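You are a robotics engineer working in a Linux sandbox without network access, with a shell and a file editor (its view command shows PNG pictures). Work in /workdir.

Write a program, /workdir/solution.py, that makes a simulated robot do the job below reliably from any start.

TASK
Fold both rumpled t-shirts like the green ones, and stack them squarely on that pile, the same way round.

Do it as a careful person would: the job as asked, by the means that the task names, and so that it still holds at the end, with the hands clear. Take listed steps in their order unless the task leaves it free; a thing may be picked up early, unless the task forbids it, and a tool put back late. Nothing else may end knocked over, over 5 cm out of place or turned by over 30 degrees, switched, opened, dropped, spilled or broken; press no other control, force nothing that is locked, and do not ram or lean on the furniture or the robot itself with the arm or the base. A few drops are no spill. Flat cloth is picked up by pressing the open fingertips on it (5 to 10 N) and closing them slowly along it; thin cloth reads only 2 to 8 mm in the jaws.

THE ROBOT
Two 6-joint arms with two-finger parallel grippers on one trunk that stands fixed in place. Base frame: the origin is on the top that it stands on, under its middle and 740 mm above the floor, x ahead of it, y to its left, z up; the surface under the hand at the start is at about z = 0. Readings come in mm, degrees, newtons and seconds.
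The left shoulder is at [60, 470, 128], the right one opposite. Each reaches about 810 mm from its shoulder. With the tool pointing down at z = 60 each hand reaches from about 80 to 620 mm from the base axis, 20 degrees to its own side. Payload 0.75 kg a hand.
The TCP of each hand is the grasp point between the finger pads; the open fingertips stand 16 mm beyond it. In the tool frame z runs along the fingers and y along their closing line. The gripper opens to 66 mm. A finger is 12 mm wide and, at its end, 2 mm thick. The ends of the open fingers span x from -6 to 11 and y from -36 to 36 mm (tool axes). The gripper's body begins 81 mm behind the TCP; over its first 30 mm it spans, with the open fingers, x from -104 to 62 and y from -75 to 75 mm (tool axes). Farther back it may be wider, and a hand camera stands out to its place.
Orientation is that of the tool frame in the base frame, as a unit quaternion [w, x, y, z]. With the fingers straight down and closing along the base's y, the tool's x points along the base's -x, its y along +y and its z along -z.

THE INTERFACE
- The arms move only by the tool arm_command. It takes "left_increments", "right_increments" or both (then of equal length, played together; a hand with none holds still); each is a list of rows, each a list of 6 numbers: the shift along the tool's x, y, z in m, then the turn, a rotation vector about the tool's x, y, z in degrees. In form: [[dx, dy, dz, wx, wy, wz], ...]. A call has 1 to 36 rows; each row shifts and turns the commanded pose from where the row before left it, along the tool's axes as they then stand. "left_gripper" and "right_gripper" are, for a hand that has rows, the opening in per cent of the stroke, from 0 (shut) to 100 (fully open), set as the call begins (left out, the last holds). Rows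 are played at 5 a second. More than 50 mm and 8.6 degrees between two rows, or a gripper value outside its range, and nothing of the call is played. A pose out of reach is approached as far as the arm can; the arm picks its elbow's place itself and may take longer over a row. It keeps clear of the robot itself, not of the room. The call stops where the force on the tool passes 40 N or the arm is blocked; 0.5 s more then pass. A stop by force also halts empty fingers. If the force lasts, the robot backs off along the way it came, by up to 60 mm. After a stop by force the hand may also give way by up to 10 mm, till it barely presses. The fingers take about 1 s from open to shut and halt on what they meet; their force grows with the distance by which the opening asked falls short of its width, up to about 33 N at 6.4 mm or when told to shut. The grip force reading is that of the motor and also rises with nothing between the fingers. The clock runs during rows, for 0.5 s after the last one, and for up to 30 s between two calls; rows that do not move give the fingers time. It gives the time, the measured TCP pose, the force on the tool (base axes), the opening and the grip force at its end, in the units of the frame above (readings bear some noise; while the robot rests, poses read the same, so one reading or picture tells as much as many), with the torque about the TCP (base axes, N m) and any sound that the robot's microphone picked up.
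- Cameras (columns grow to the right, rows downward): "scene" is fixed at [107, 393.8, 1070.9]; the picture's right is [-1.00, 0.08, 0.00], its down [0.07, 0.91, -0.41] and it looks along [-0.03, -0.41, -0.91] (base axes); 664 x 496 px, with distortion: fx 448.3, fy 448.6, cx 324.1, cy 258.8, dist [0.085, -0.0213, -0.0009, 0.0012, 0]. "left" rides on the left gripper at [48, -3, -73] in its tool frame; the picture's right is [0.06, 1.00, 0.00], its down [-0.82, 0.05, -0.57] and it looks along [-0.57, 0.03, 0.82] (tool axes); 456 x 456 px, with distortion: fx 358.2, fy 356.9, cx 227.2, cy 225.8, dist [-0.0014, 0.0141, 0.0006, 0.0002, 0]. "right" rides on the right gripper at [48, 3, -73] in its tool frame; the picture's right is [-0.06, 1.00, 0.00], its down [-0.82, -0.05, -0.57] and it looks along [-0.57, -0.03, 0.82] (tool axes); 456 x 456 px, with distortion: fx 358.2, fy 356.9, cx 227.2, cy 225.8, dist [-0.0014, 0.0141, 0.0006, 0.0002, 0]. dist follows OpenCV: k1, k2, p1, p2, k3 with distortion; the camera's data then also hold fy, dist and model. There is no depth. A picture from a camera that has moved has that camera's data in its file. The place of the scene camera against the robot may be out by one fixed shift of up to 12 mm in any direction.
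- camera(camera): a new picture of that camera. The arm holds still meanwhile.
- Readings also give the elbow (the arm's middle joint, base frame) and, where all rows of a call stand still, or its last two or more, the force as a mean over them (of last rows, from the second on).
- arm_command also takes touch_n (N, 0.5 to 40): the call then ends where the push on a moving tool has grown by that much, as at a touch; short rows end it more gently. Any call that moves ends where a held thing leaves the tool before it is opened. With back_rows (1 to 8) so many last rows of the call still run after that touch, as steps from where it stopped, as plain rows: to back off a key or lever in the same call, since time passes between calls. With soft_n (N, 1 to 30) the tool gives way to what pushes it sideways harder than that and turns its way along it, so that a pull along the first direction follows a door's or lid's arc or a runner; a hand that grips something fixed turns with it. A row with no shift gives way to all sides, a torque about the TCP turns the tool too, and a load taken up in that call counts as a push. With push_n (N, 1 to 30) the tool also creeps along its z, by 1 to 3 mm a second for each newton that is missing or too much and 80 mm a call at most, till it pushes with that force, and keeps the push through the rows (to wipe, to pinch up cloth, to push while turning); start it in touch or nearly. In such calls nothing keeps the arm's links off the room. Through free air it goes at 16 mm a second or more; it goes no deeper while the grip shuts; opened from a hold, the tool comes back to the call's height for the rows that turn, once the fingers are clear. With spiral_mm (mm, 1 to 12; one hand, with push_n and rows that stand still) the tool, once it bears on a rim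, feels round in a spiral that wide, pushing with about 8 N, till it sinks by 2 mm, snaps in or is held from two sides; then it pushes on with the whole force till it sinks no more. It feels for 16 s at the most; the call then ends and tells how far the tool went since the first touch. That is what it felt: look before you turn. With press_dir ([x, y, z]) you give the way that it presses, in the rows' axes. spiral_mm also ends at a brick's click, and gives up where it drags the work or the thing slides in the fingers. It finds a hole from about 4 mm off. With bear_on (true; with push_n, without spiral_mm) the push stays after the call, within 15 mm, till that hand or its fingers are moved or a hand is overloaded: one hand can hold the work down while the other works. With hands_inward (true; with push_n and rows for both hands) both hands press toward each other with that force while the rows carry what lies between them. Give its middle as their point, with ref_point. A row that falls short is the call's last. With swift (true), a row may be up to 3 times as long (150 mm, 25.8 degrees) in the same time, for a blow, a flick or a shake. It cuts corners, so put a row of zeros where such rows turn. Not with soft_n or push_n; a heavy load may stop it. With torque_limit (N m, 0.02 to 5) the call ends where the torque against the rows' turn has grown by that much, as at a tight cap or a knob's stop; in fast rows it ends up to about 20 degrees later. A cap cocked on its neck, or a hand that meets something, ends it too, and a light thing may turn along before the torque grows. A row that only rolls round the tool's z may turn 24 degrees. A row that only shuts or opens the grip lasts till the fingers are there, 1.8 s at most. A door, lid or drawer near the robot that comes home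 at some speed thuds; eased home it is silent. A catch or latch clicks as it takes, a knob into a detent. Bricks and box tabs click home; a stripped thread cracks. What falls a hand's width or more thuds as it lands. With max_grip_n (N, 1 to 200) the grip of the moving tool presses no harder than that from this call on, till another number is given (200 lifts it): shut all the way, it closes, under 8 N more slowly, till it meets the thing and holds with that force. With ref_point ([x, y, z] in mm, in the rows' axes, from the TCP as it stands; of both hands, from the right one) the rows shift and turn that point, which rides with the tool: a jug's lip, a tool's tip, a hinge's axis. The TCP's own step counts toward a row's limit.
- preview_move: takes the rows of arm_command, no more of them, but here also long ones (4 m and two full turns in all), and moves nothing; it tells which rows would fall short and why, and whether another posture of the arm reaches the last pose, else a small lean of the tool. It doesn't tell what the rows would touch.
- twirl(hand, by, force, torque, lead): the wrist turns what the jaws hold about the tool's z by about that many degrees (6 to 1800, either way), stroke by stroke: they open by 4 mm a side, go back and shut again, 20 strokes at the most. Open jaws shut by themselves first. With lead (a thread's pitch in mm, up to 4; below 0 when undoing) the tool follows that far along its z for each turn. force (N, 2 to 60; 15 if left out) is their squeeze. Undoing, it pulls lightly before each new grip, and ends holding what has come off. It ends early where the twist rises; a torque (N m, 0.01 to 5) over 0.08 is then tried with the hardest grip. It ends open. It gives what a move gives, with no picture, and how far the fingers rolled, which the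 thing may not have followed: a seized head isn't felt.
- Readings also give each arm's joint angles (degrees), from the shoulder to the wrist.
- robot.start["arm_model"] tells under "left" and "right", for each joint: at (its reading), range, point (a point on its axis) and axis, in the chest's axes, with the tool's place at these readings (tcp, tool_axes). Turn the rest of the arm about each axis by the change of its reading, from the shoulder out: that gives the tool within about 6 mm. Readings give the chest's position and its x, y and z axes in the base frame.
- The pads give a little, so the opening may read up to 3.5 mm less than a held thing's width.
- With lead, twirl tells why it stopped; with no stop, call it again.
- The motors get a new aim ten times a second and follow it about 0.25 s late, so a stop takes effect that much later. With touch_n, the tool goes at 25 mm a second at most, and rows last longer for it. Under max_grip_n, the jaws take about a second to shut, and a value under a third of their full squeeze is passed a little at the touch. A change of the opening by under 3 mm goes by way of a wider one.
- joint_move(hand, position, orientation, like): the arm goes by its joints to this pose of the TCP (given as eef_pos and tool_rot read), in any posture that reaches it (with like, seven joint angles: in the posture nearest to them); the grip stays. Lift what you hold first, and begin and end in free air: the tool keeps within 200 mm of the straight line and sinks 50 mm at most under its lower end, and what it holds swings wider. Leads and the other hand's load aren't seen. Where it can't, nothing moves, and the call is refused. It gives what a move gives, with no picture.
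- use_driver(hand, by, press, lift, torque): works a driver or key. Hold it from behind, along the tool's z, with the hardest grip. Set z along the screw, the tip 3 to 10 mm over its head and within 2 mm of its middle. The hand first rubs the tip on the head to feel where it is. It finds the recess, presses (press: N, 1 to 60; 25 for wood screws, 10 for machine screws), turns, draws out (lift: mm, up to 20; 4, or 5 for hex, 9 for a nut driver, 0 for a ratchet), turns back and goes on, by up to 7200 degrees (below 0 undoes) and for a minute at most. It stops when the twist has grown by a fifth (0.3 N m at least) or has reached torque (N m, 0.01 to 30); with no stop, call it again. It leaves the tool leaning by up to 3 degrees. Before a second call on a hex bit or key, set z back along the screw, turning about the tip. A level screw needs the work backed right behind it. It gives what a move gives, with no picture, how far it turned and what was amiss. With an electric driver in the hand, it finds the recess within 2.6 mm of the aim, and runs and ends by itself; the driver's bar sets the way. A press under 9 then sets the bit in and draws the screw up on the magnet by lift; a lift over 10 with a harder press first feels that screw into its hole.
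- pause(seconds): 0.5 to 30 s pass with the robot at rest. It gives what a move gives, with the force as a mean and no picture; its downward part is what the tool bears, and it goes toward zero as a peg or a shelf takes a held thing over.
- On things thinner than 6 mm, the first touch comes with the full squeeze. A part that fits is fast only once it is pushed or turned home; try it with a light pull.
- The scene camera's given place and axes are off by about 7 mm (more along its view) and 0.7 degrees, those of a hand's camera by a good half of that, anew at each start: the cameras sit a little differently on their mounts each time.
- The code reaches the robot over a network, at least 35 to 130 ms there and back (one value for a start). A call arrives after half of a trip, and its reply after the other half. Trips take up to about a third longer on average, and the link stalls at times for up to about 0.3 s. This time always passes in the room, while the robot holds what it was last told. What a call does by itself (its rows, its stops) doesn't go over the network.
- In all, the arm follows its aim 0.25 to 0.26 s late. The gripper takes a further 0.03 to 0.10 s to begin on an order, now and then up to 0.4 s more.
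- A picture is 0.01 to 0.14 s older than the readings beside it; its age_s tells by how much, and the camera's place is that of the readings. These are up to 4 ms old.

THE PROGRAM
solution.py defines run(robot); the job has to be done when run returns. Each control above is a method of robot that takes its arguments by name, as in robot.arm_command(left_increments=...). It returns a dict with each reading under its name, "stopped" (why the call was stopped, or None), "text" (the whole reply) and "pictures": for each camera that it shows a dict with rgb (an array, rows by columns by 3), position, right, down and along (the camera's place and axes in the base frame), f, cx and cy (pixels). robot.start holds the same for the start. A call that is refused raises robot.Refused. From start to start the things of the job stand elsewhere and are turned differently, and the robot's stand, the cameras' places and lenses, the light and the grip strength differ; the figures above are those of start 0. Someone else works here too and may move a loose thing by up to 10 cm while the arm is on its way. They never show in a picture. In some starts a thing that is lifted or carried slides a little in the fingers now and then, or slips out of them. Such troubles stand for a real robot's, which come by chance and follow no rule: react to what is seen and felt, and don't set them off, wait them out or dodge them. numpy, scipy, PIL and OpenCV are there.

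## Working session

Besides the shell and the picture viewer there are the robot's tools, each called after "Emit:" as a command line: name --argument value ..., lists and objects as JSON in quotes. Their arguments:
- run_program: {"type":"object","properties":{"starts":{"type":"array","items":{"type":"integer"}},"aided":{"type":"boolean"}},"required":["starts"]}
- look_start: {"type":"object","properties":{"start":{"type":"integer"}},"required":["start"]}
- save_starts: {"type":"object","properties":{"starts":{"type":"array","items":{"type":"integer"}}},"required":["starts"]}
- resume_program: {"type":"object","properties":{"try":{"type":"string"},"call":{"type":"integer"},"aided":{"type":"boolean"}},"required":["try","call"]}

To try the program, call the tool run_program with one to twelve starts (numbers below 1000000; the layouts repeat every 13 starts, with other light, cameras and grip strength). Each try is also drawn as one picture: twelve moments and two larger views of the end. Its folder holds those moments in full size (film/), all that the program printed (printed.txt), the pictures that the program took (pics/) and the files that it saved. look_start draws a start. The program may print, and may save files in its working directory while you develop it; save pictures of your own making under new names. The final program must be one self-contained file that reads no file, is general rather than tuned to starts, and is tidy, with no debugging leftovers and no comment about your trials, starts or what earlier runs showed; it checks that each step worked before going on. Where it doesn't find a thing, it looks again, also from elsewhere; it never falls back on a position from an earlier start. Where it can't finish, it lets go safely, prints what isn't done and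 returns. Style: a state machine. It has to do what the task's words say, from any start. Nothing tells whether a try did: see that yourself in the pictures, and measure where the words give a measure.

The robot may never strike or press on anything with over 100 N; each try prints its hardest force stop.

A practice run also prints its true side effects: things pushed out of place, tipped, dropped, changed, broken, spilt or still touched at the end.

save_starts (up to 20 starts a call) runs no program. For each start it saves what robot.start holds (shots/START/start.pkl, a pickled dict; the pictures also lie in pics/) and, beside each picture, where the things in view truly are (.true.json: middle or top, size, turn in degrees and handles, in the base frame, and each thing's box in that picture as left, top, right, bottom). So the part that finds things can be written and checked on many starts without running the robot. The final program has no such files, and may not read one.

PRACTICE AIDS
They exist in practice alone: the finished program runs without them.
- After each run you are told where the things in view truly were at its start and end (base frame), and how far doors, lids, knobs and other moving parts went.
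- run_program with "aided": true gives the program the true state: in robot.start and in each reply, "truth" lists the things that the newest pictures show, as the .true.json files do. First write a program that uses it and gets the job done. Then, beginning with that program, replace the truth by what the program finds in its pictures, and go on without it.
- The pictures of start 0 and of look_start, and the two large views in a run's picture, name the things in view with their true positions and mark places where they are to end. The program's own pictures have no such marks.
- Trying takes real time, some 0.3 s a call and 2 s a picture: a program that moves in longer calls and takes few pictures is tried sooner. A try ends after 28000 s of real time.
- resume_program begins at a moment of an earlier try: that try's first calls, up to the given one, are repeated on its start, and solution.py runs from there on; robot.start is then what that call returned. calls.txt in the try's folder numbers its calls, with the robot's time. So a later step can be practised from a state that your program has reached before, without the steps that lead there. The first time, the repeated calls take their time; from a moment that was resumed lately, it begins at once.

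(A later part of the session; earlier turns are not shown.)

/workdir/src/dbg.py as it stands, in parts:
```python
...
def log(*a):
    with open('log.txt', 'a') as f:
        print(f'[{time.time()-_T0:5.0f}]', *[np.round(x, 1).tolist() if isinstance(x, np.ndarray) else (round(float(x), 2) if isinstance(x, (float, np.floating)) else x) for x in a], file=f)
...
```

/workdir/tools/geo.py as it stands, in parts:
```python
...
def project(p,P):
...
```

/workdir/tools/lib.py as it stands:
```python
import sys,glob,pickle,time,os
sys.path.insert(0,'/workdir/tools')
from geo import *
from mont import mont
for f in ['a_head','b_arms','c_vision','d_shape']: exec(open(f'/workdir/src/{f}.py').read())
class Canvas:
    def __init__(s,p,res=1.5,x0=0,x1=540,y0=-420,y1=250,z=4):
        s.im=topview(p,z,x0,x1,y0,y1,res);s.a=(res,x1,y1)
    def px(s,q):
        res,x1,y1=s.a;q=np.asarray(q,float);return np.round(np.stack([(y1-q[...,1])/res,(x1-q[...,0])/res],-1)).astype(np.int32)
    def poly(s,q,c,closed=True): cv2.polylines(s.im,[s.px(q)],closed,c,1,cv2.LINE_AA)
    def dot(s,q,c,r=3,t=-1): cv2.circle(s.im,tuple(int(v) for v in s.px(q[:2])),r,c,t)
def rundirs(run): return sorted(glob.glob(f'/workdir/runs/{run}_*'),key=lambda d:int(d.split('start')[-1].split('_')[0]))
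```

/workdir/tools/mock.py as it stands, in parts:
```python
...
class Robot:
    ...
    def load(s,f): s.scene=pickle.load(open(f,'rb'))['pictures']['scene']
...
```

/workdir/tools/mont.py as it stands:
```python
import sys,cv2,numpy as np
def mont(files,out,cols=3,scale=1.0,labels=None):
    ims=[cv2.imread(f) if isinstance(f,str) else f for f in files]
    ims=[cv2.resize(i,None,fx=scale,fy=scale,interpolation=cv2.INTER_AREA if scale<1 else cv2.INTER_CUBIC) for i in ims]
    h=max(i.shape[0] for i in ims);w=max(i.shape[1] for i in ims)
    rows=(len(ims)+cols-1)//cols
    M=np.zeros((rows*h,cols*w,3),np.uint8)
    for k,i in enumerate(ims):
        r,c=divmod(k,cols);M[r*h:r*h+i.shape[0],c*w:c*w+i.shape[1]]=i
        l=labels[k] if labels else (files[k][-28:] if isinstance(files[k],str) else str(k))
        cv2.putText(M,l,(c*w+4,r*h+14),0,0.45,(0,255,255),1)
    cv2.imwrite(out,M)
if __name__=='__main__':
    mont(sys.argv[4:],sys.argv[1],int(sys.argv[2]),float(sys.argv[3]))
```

```bash
cd /workdir && cat > tools/states.py <<'EOF'
import sys,glob,re
for d in sorted(glob.glob(f'/workdir/runs/{sys.argv[1]}_*'),key=lambda d:int(d.split('start')[-1].split('_')[0])):
    out=[];n=0
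    for l in open(d+'/log.txt'):
        m=re.search(r'#(\d+) ',l)
        if m: n=int(m.group(1))
        if 'STATE' in l:
            s=l.split()[-1]
            if s not in('survey','measure_pile','next_shirt','assess'): out.append(f'{s}@{n}')
        if 'SETBACK' in l or 'CRASH' in l: out.append('!'+l[16:110].strip())
        if 'MOVED' in l: out.append('M?')
    print(d.split('_',1)[-1],l[:7],' '.join(out))
EOF
python3 tools/states.py 008
cat > tools/seq.py <<'EOF'
# scene pictures that precede log lines matching a pattern; one row per start
exec(open('/workdir/tools/lib.py').read())
import re
run,pat=sys.argv[1],sys.argv[2];kw=eval('dict('+(sys.argv[3] if len(sys.argv)>3 else '')+')')
only=kw.pop('only',None);cols=kw.pop('cols',6);rows=kw.pop('rows',True);sl=kw.pop('sl',slice(None));ims=[];lab=[]
kw={**dict(res=2.0,x0=30,x1=530,y0=-360,y1=230),**kw}
for d in rundirs(run):
    st=int(d.split('start')[-1].split('_')[0])
    if only and st not in only: continue
    last=None;got=[]
    for l in open(d+'/log.txt'):
        m=re.search(r'#(\d+) pic scene',l)
        if m: last=int(m.group(1))
        if re.search(pat,l) and last and last not in got: got.append(last)
    got=got[sl]
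    if rows: got=got[:cols]
    for n in got:
        r=pickle.load(open(f'{d}/rec/{n:03d}_scene.pkl','rb'));c=Canvas(r['pictures']['scene'],**kw);ims.append(c.im);lab.append(f'    s{st} #{n}')
    while rows and got and len(ims)%cols: ims.append(ims[-1]*0);lab.append('')
mont(ims,'/workdir/pics/m1.png',cols,1,lab)
EOF
python3 tools/seq.py 008 'open\?' 'only=(12,14,16,18,20,22),cols=6' && cp pics/m1.png pics/m2.png; python3 tools/seq.py 008 'open\?' 'only=(13,15,17,19,21,23),cols=6'
```

```text
start12 [ 1620] make_room@10 unfurl@13 open_out@48 turn_over@64 turn_over@80 fold_sleeves@96 fold_sides@115 !Blocked('stopped in row 8 (right hand): the force on the tool passed its limit at 40 N (the re open_out@133 finish@149
start13 [ 2277] make_room@10 make_room@21 unfurl@24 open_out@59 turn_over@75 fold_sleeves@91 !Blocked('stopped in row 3 (right hand): the held thing left the tool; the commanded pose is no open_out@110 open_out@126 !Blocked('a pose was out of reach') unfurl@140 unfurl@175 finish@208
start14 [ 1375] make_room@10 make_room@21 unfurl@24 open_out@59 open_out@75 open_out@91 open_out@107 finish@123
start15 [ 1437] make_room@8 make_room@19 unfurl@23 open_out@58 open_out@74 turn_over@90 open_out@106 finish@122
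start16 [ 1362] make_room@10 unfurl@13 open_out@48 open_out@64 turn_over@80 open_out@96 finish@112
start17 [ 1349] make_room@10 make_room@21 unfurl@24 open_out@59 M? open_out@75 open_out@91 open_out@107 finish@123
start18 [ 1287] make_room@10 M? make_room@21 unfurl@25 open_out@60 open_out@76 open_out@92 turn_over@108 M? finish@124
start19 [ 1456] make_room@8 unfurl@12 open_out@47 fold_sleeves@63 fold_sides@82 fold_in_half@102 stack@116 check_stack@136 finish@138
start20 [ 1781] make_room@8 make_room@19 unfurl@24 open_out@59 open_out@75 turn_over@91 fold_sleeves@107 fold_sides@126 fold_in_half@146 !Setback('the right hand caught no cloth') open_out@160 unfurl@160 finish@184
start21 [ 2026] make_room@8 make_room@19 unfurl@22 unfurl@57 open_out@81 turn_over@97 fold_sleeves@113 fold_sides@132 fold_in_half@152 !Blocked('a pose was out of reach') open_out@162 unfurl@162 finish@195
start22 [ 1766] make_room@10 unfurl@13 open_out@48 open_out@64 turn_over@80 fold_sleeves@96 fold_sides@115 fold_in_half@135 stack@149 check_stack@167 finish@169
start23 [ 2045] make_room@8 make_room@19 unfurl@22 open_out@68 M? fold_sleeves@84 fold_sides@103 fold_in_half@123 !Blocked('a pose was out of reach') open_out@129 open_out@145 M? !Blocked('a pose was out of reach') fold_sleeves@163 fold_sides@182 finish@202
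```

View /workdir/pics/m2.png

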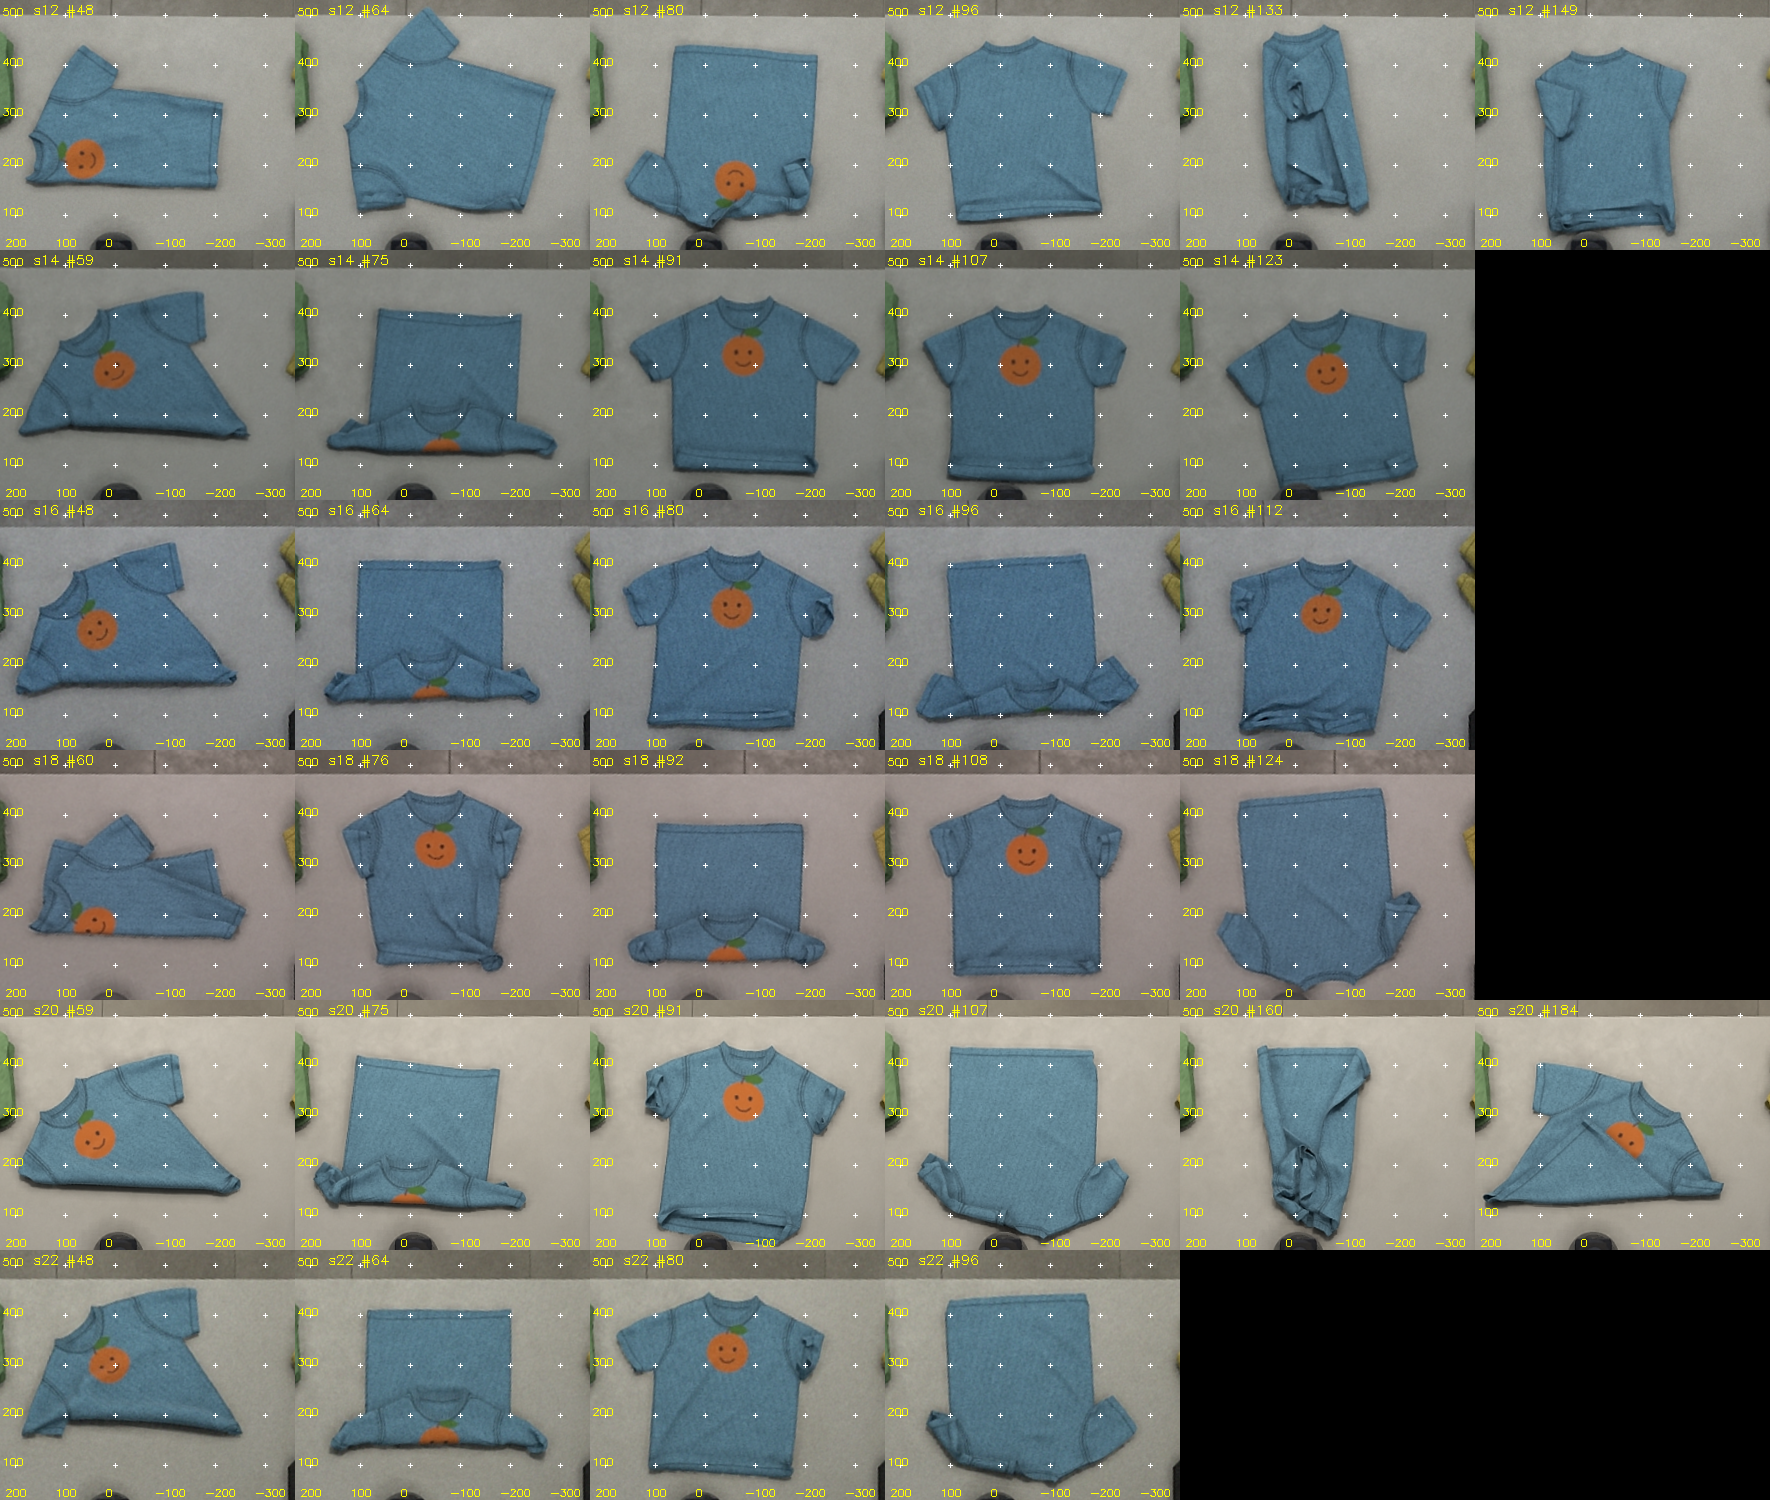

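View /workdir/pics/m1.png

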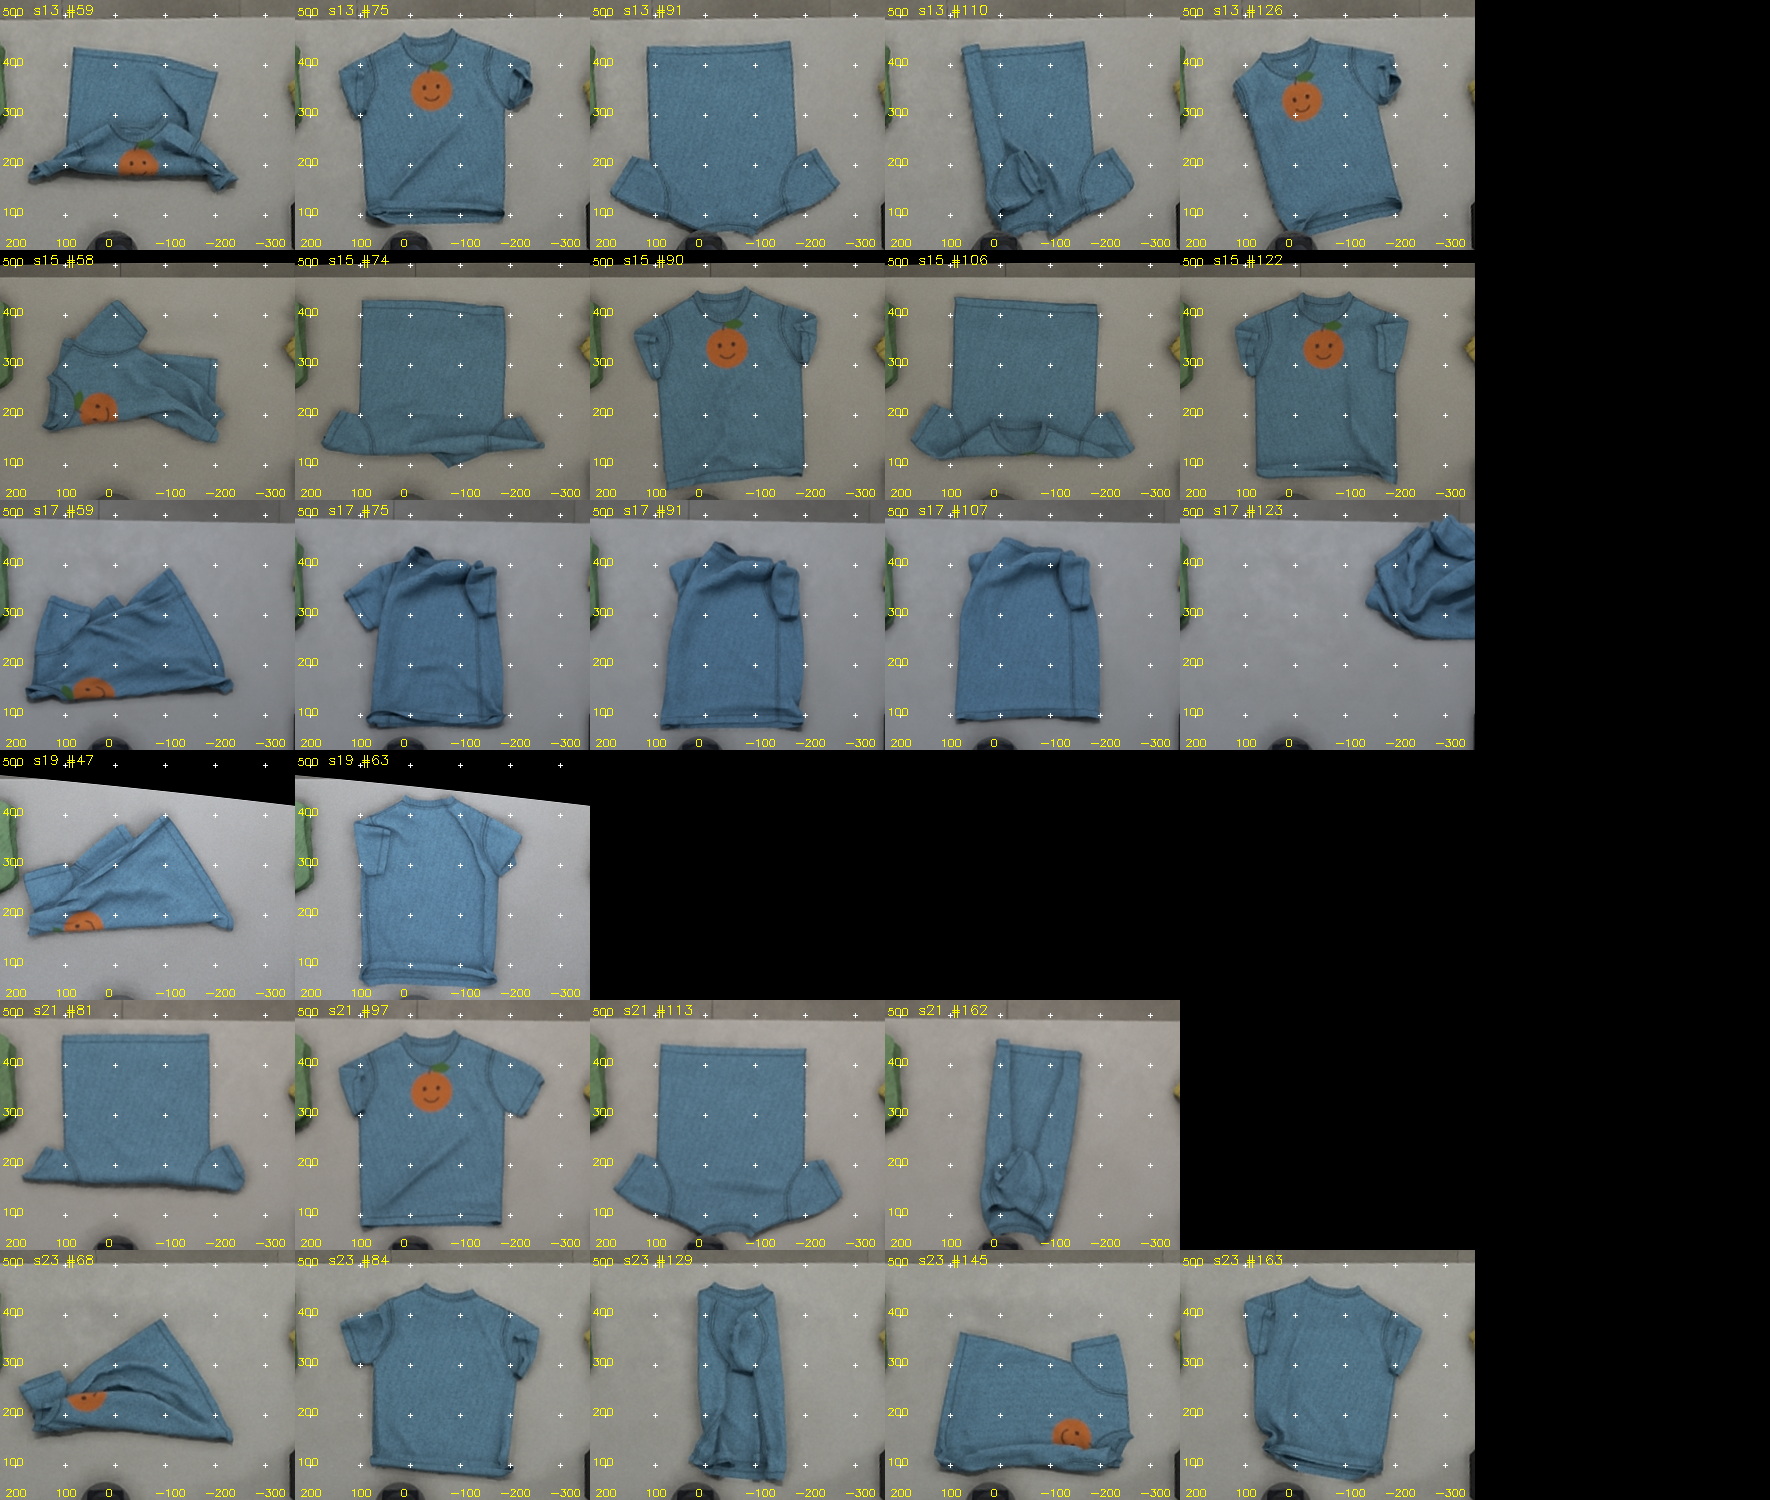

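```bash
cd /workdir && python3 tools/seq.py 008 'STATE fold_sleeves|band|strip|packet' 'only=(12,19,20,21,22,23),cols=4,res=1.25,x0=30,x1=490,y0=-300,y1=200'; for s in 12 13 19 20 21 22 23; do echo == $s; grep -h 'pile\|folded\|band\|strip\|packet\|stacked\|text:' runs/008_start$s/log.txt | grep -v 'crept\|pressing' | cut -c8-260 | awk '!s[substr($0,1,30)]++' | head -14; done
```

```text
== 12
 STATE measure_pile
 pile [336.1, 329.1] -177.19 [170.5, 154.6] top 67.27 off [-2.8, -12.7] chest [-17.4, -0.1]
 folded left 271.42 176.73 [265.0, -10.9]
 folded right 266.71 -197.8 [265.7, 35.6]
 band -99.22 130.02 [12.6, -99.2] [379.4, 130.2]
 folded left 44.43 112.92 [42.8, 50.7]
       text: stops so far: 1, the hardest at 40 N
== 13
 STATE measure_pile
 pile [340.8, 280.2] -177.07 [171.6, 158.9] top 68.49 off [-5.8, 5.8] chest [-16.6, -3.4]
 folded left 282.47 -208.36 [288.8, 39.5]
       text: right hand out of reach, approached as far as the arm can: row 19 (row 19: joint 6 at its end (1 is at the shoulder); short by 18.0 mm and 6.0 degrees)
== 19
 STATE measure_pile
 pile [349.1, 287.6] -176.98 [171.1, 157.4] top 69.08 off [-10.3, 1.9] chest [-15.6, -2.8]
 folded left 280.62 126.95 [280.1, 40.2]
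 folded right 291.44 -159.9 [292.7, 3.3]
 band -98.09 136.09 [9.9, -98.5] [397.7, 136.1]
 folded left 44.29 118.86 [42.2, 50.2]
 folded right 46.89 -88.23 [48.0, -68.5]
 strip [259.6, -32.9] 4.03 [373.0, 176.3] 12.69 0.95
 packet [356.9, -24.1] 1.65 [186.4, 173.7] 12.62 0.95
 stacked [10.6, -20.6] 13.97 [196.0, 149.0] 15.03 0.92
== 20
 STATE measure_pile
 pile [355.2, 283.0] -177.7 [167.7, 157.9] top 67.78 off [-13.3, 3.7] chest [-13.7, -3.0]
 folded left 256.08 -185.33 [259.5, 11.4]
 folded right 273.8 189.11 [278.2, -22.1]
 band -112.97 111.15 [-4.5, -115.8] [378.8, 111.2]
 folded left 45.13 -94.46 [46.4, -79.0]
 folded right 45.54 87.88 [48.0, 79.2]
 strip [257.2, -28.6] 177.62 [357.8, 174.3] 27.9 0.94
== 21
 STATE measure_pile
 pile [360.3, 293.9] 179.25 [170.4, 156.4] top 69.39 off [-15.8, 0.3] chest [-14.9, -2.1]
 folded left 285.83 -207.7 [288.0, 41.0]
 folded right 282.77 208.2 [283.3, -44.1]
 band -100.06 80.22 [5.3, -102.6] [392.6, 81.8]
 folded left 41.35 -83.03 [43.8, -82.6]
 folded right 44.07 64.68 [44.7, 96.8]
 strip [249.3, -55.8] 172.99 [374.0, 167.9] 10.56 0.97
       text: left hand out of reach, approached as far as the arm can: row 2 (row 2: the arm would meet the robot's body; short by 11.0 mm and 0.0 degrees)
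== 22
 STATE measure_pile
 pile [344.1, 279.7] -179.75 [172.5, 158.9] top 67.78 off [-8.0, 5.7] chest [-16.3, -3.2]
 folded left 244.34 -169.57 [244.4, 5.3]
 folded right 273.49 208.55 [273.9, -45.4]
 band -113.41 96.93 [-3.0, -113.8] [372.4, 102.0]
 folded left 41.16 -95.2 [42.7, -71.5]
 folded right 39.87 82.48 [43.9, 80.0]
 strip [260.1, -29.0] 176.64 [365.3, 177.3] 8.1 0.97
 packet [157.7, -27.6] 168.93 [179.2, 177.9] 9.76 0.98
 stacked [-9.1, 39.5] 24.94 [135.8, 188.1] 20.8 0.85
== 23
 STATE measure_pile
 pile [358.3, 312.7] 179.92 [160.6, 156.9] top 66.68 off [-10.9, -8.9] chest [-10.1, -0.5]
 folded left 275.22 191.22 [275.8, -32.7]
 folded right 280.55 -162.74 [278.9, 7.7]
 band -100.35 114.39 [-9.4, -102.6] [381.2, 114.4]
 folded left 45.55 96.97 [46.4, 62.1]
 folded right 46.19 -86.52 [45.2, -69.3]
 strip [263.0, -70.4] 2.13 [380.4, 166.2] 25.8 0.97
       text: left hand out of reach, approached as far as the arm can: row 10 (row 10: the arm would meet the other arm; short by 14.0 mm and 1.0 degrees)
 folded left 277.08 150.98 [277.4, 4.8]
 folded right 281.63 -156.92 [282.7, 2.3]
 band -93.54 108.58 [-6.4, -95.5] [392.9, 113.0]
 folded left 42.27 90.21 [42.7, 69.5]
 folded right 47.52 -78.56 [47.6, -82.9]
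```

View /workdir/pics/m1.png

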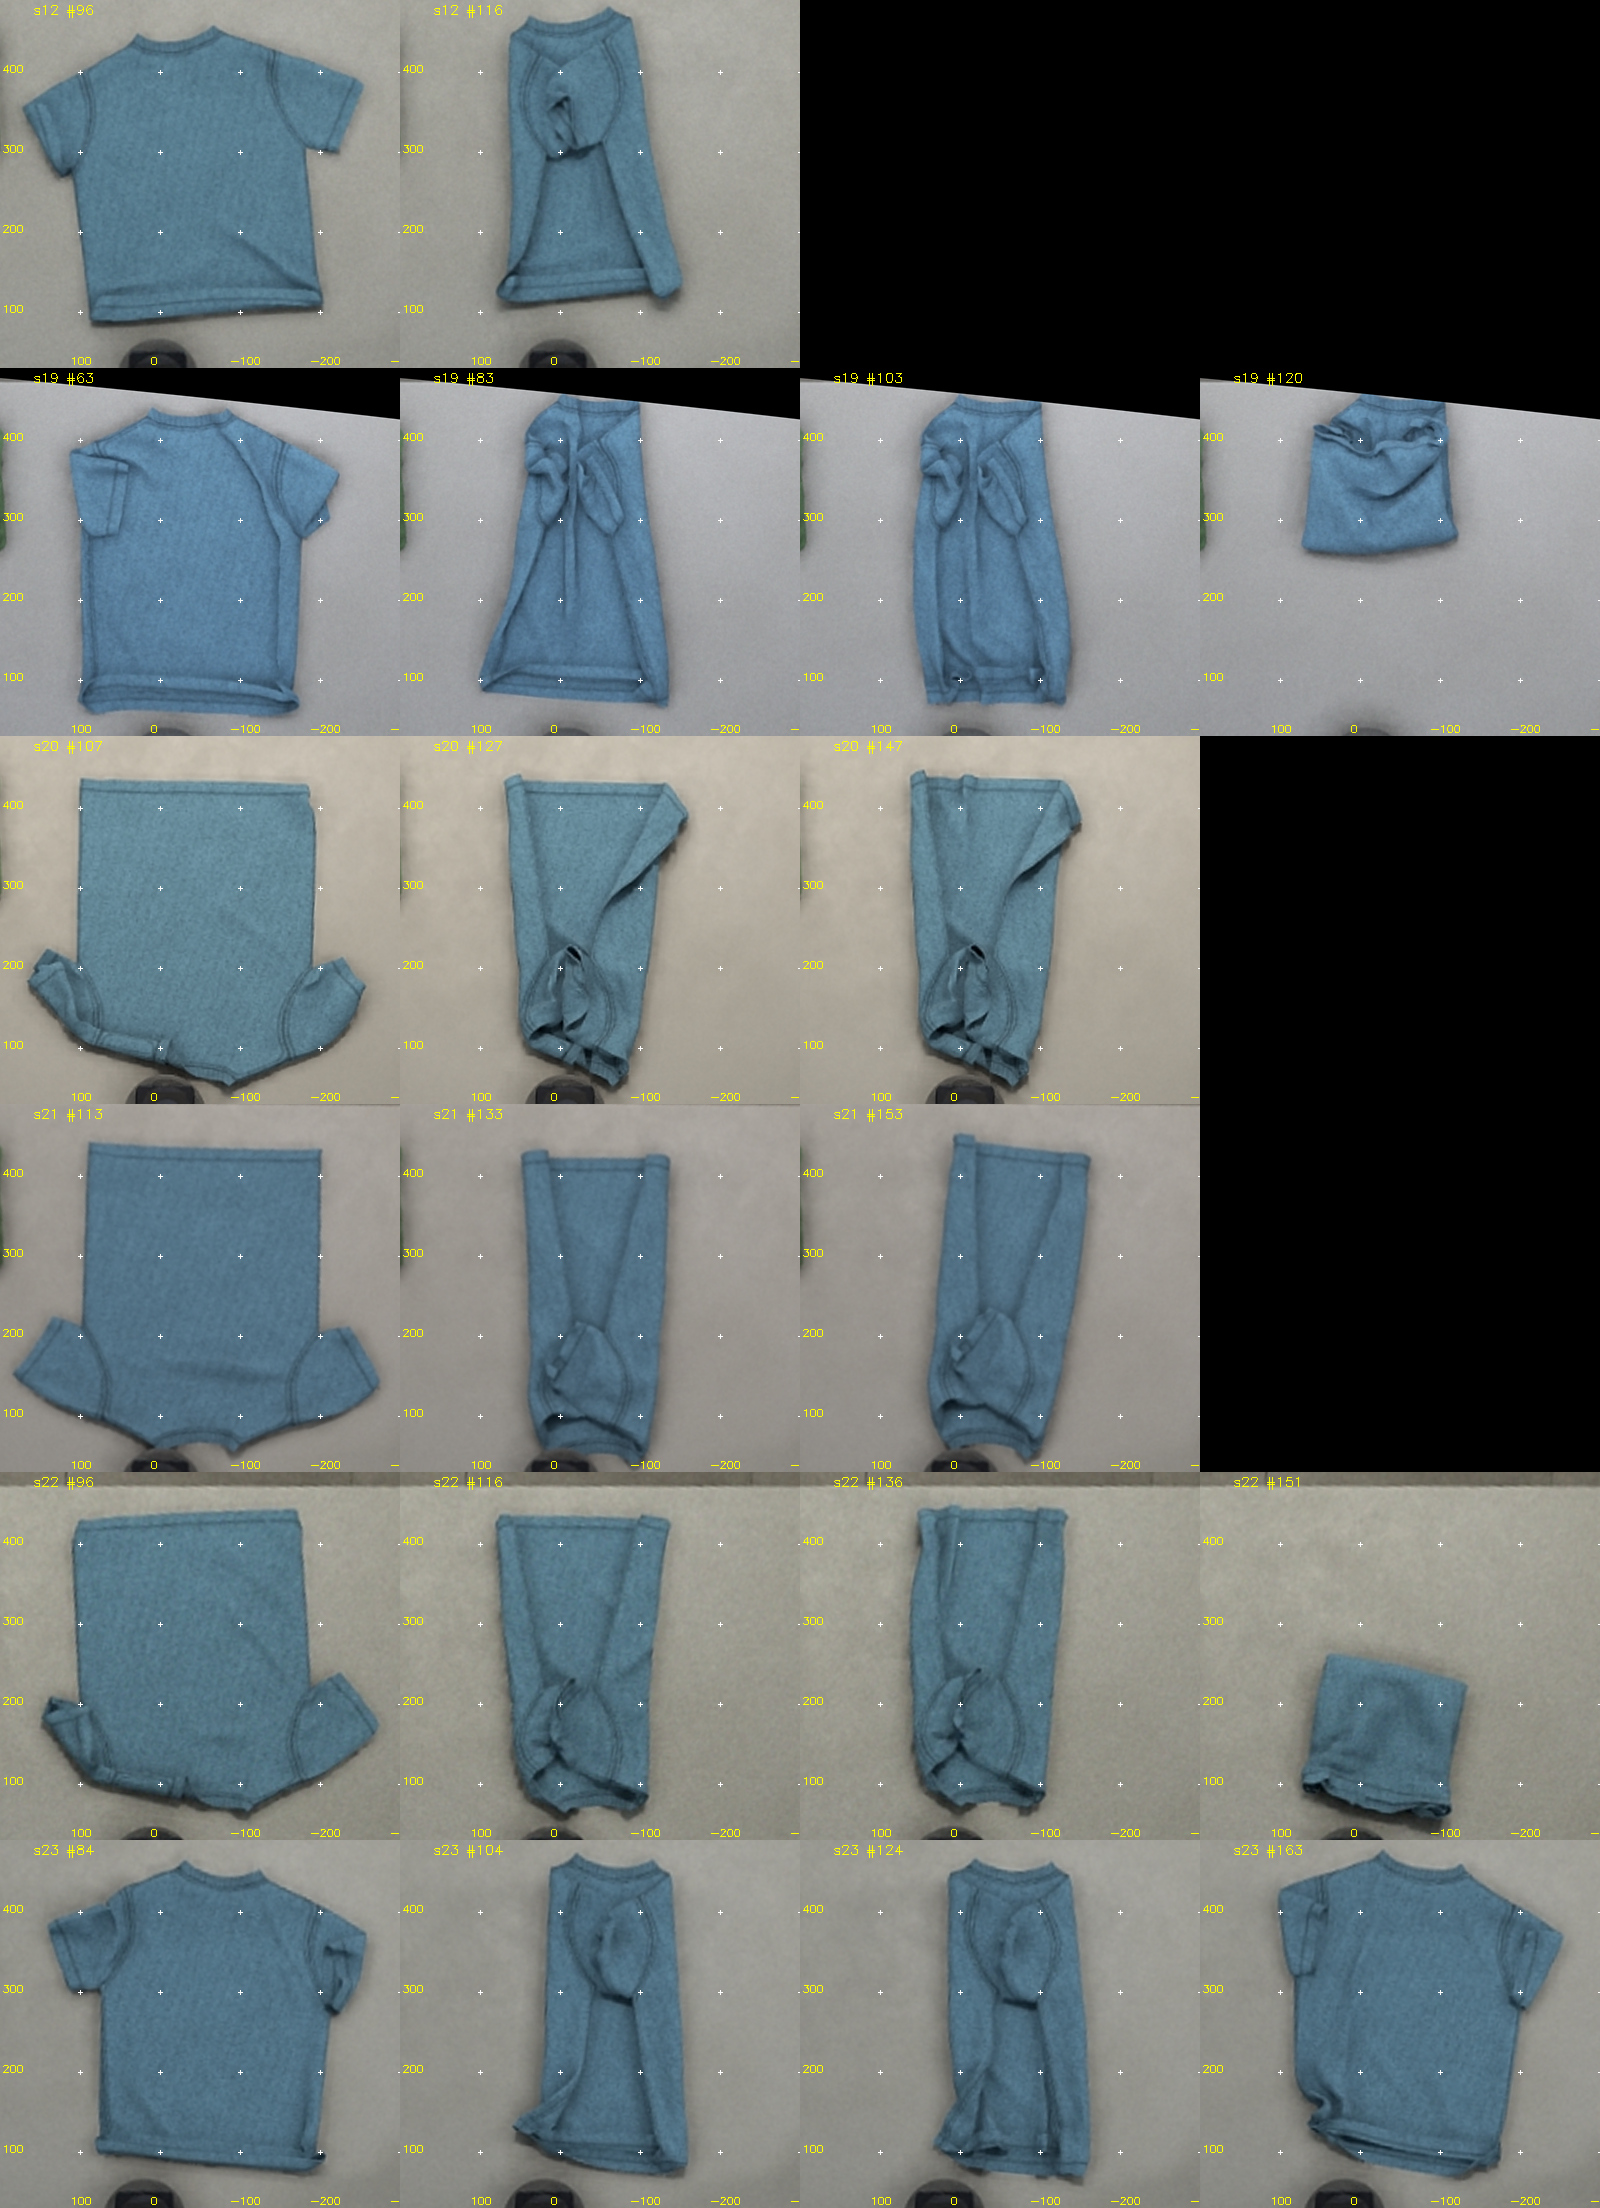

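```bash
cd /workdir && cat > tools/raw.py <<'EOF'
# raw.py out cols size run_start:n,n,... ; scene pictures are cropped round the given 3-D point (env C) with half size R
exec(open('/workdir/tools/lib.py').read())
cols,size=int(sys.argv[1]),int(sys.argv[2]);C=np.array(eval(os.environ.get('C','300,120,80')),float);R=float(os.environ.get('R',330));ims=[];lab=[]
for a in sys.argv[3:]:
    d,ns=a.split(':');run,st=d.split('_')
    for n in ns.split(','):
        f=glob.glob(f'/workdir/runs/{run}_start{st}*/rec/{int(n):03d}_*.pkl');f=[x for x in f if x.split('start')[1].split('/')[0].split('_')[0]==st][0];cam=f.split('_')[-1][:-4];p=pickle.load(open(f,'rb'))['pictures'][cam];im=p['rgb'][:,:,::-1].copy()
        if cam=='scene':
            c=project(p,C);r=int(R*p['f']/((C-p['position'])@p['along']));im=cv2.getRectSubPix(im,(2*r,2*r),(float(c[0]),float(c[1])))
        ims.append(cv2.resize(im,(size,size),interpolation=cv2.INTER_CUBIC));lab.append(f's{st} #{n}')
mont(ims,'/workdir/pics/m1.png',cols,1,lab)
EOF
for s in 19 22; do sed -n '/STATE fold_in_half/,$p' runs/008_start$s/log.txt | grep -v 'text:' | cut -c8-150 | grep 'pic\|pinch\|contact\|match'| tr '\n' ';' | sed 's/  */ /g'; echo; done; grep -h 'text:' runs/008_start22/log.txt | cut -c8-300 | sed -n '1,3p'; grep -B6 -A1 'passed its limit' runs/008_start12/log.txt | cut -c8-200 | head -12
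```

```text
 #103 pic scene; pinch {'left': [98.0, 23.0, 22.0, -86.0, 30.0, -0.0], 'right': [104.0, -103.0, 22.0, 94.0, 29.0, 6.0]} 28.42; #105 pic scene; #106 pic left; match left [94.5, 39.8] guess [7.6, 3.0] got [3.6, 7.0] 0.99; #107 pic right; match right [106.3, -104.5] guess [11.4, 5.8] got [5.4, 5.8] 0.99; #110 pic left; contact left miss [-0.7, 6.3] z 7.66 rematch [2.0, -6.0]; #111 pic right; contact right miss [0.5, -1.4] z 9.32 rematch [2.0, -4.0]; pinched left miss [6.5, 10.4] 8.01 3.0; pinched right miss [5.5, -3.8] 7.34 3.4; #115 pic scene; #118 pic scene; #120 pic scene; pinch {'left': [295.0, -23.0, 22.0, -88.0, 0.0, -0.0]} 192.57; #122 pic scene; #123 pic left; match left [290.4, -9.4] guess [14.3, 3.6] got [6.3, 1.6] 1.0; #126 pic left; contact left miss [-1.8, 3.2] z 6.81 rematch [-2.0, -2.0]; pinched left miss [4.3, 7.3] 4.15 7.5; #129 pic scene; #131 pic scene; #134 pic scene; #135 pic left; #138 pic left; #140 pic scene;
 #136 pic scene; pinch {'left': [432.0, 3.0, 22.0, -93.0, 22.0, -20.0], 'right': [433.0, -123.0, 22.0, 87.0, 22.0, 21.0]} 30.92; #138 pic scene; #139 pic left; match left [425.5, 16.9] guess [6.7, -23.3] got [12.7, -25.3] 0.99; #140 pic right; match right [429.2, -131.5] guess [7.7, -19.7] got [11.7, -21.7] 0.98; #143 pic left; contact left miss [-2.2, 3.8] z 11.69 rematch [2.0, 2.0]; #144 pic right; contact right miss [-2.8, -2.1] z 12.08 rematch [6.0, -4.0]; pinched left miss [-8.6, 6.9] 11.54 4.3; pinched right miss [-11.2, -4.1] 11.62 5.1; #148 pic scene; #151 pic scene; pinch {'left': [81.0, -36.0, 22.0, -88.0, -10.0, -0.0]} 15.75; #153 pic scene; #154 pic left; match left [74.4, -28.4] guess [-1.6, -22.6] got [-3.6, -34.6] 0.97; #157 pic left; contact left miss [0.4, -0.5] z 6.65 rematch [2.0, -6.0]; pinched left miss [4.4, -1.5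] 6.77 3.5; #160 pic scene; #162 pic scene; #165 pic scene; #166 pic left; #169 pic left; #171 pic scene;
 pinched right miss [0.5, -1.7] 7.56 5.0
    #126 t=202.6 l n=6 p=[132.8, 27.5, 22.5] F=[-0.3, 4.0, 1.3] o=3.4 ff=32.8  
    #126 t=202.6 r n=6 p=[128.4, -130.6, 24.2] F=[0.9, 0.1, 8.1] o=4.8 ff=33.2  
    #127 t=203.4 l n=1 p=[138.8, 16.3, 26.2] F=[-0.8, 3.5, -0.1] o=3.4 ff=32.5  
 folded left 44.43 112.92 [42.8, 50.7]
    #128 pic scene
    #129 t=210.8 l n=8 p=[147.1, 3.1, 57.4] F=[-0.1, -1.4, 10.9] o=30.4 ff=0.1 left_gripper=45 STOP stopped in row 8 (right hand): the force on the tool passed its limit at 40 N (the readings a
       text: stops so far: 1, the hardest at 40 N
 SETBACK Blocked('stopped in row 8 (right hand): the force on the tool passed its limit at 40 N (the readings are from after the stop) (hand on the other arm); the commanded pose is now the mea
    #130 pic scene
```

```bash
cd /workdir && python3 tools/raw.py 4 440 008_19:115,126,129,131,134,135,138,140 008_22:148,157,160,162,165,166,169,171
```

```text
(no output)
```

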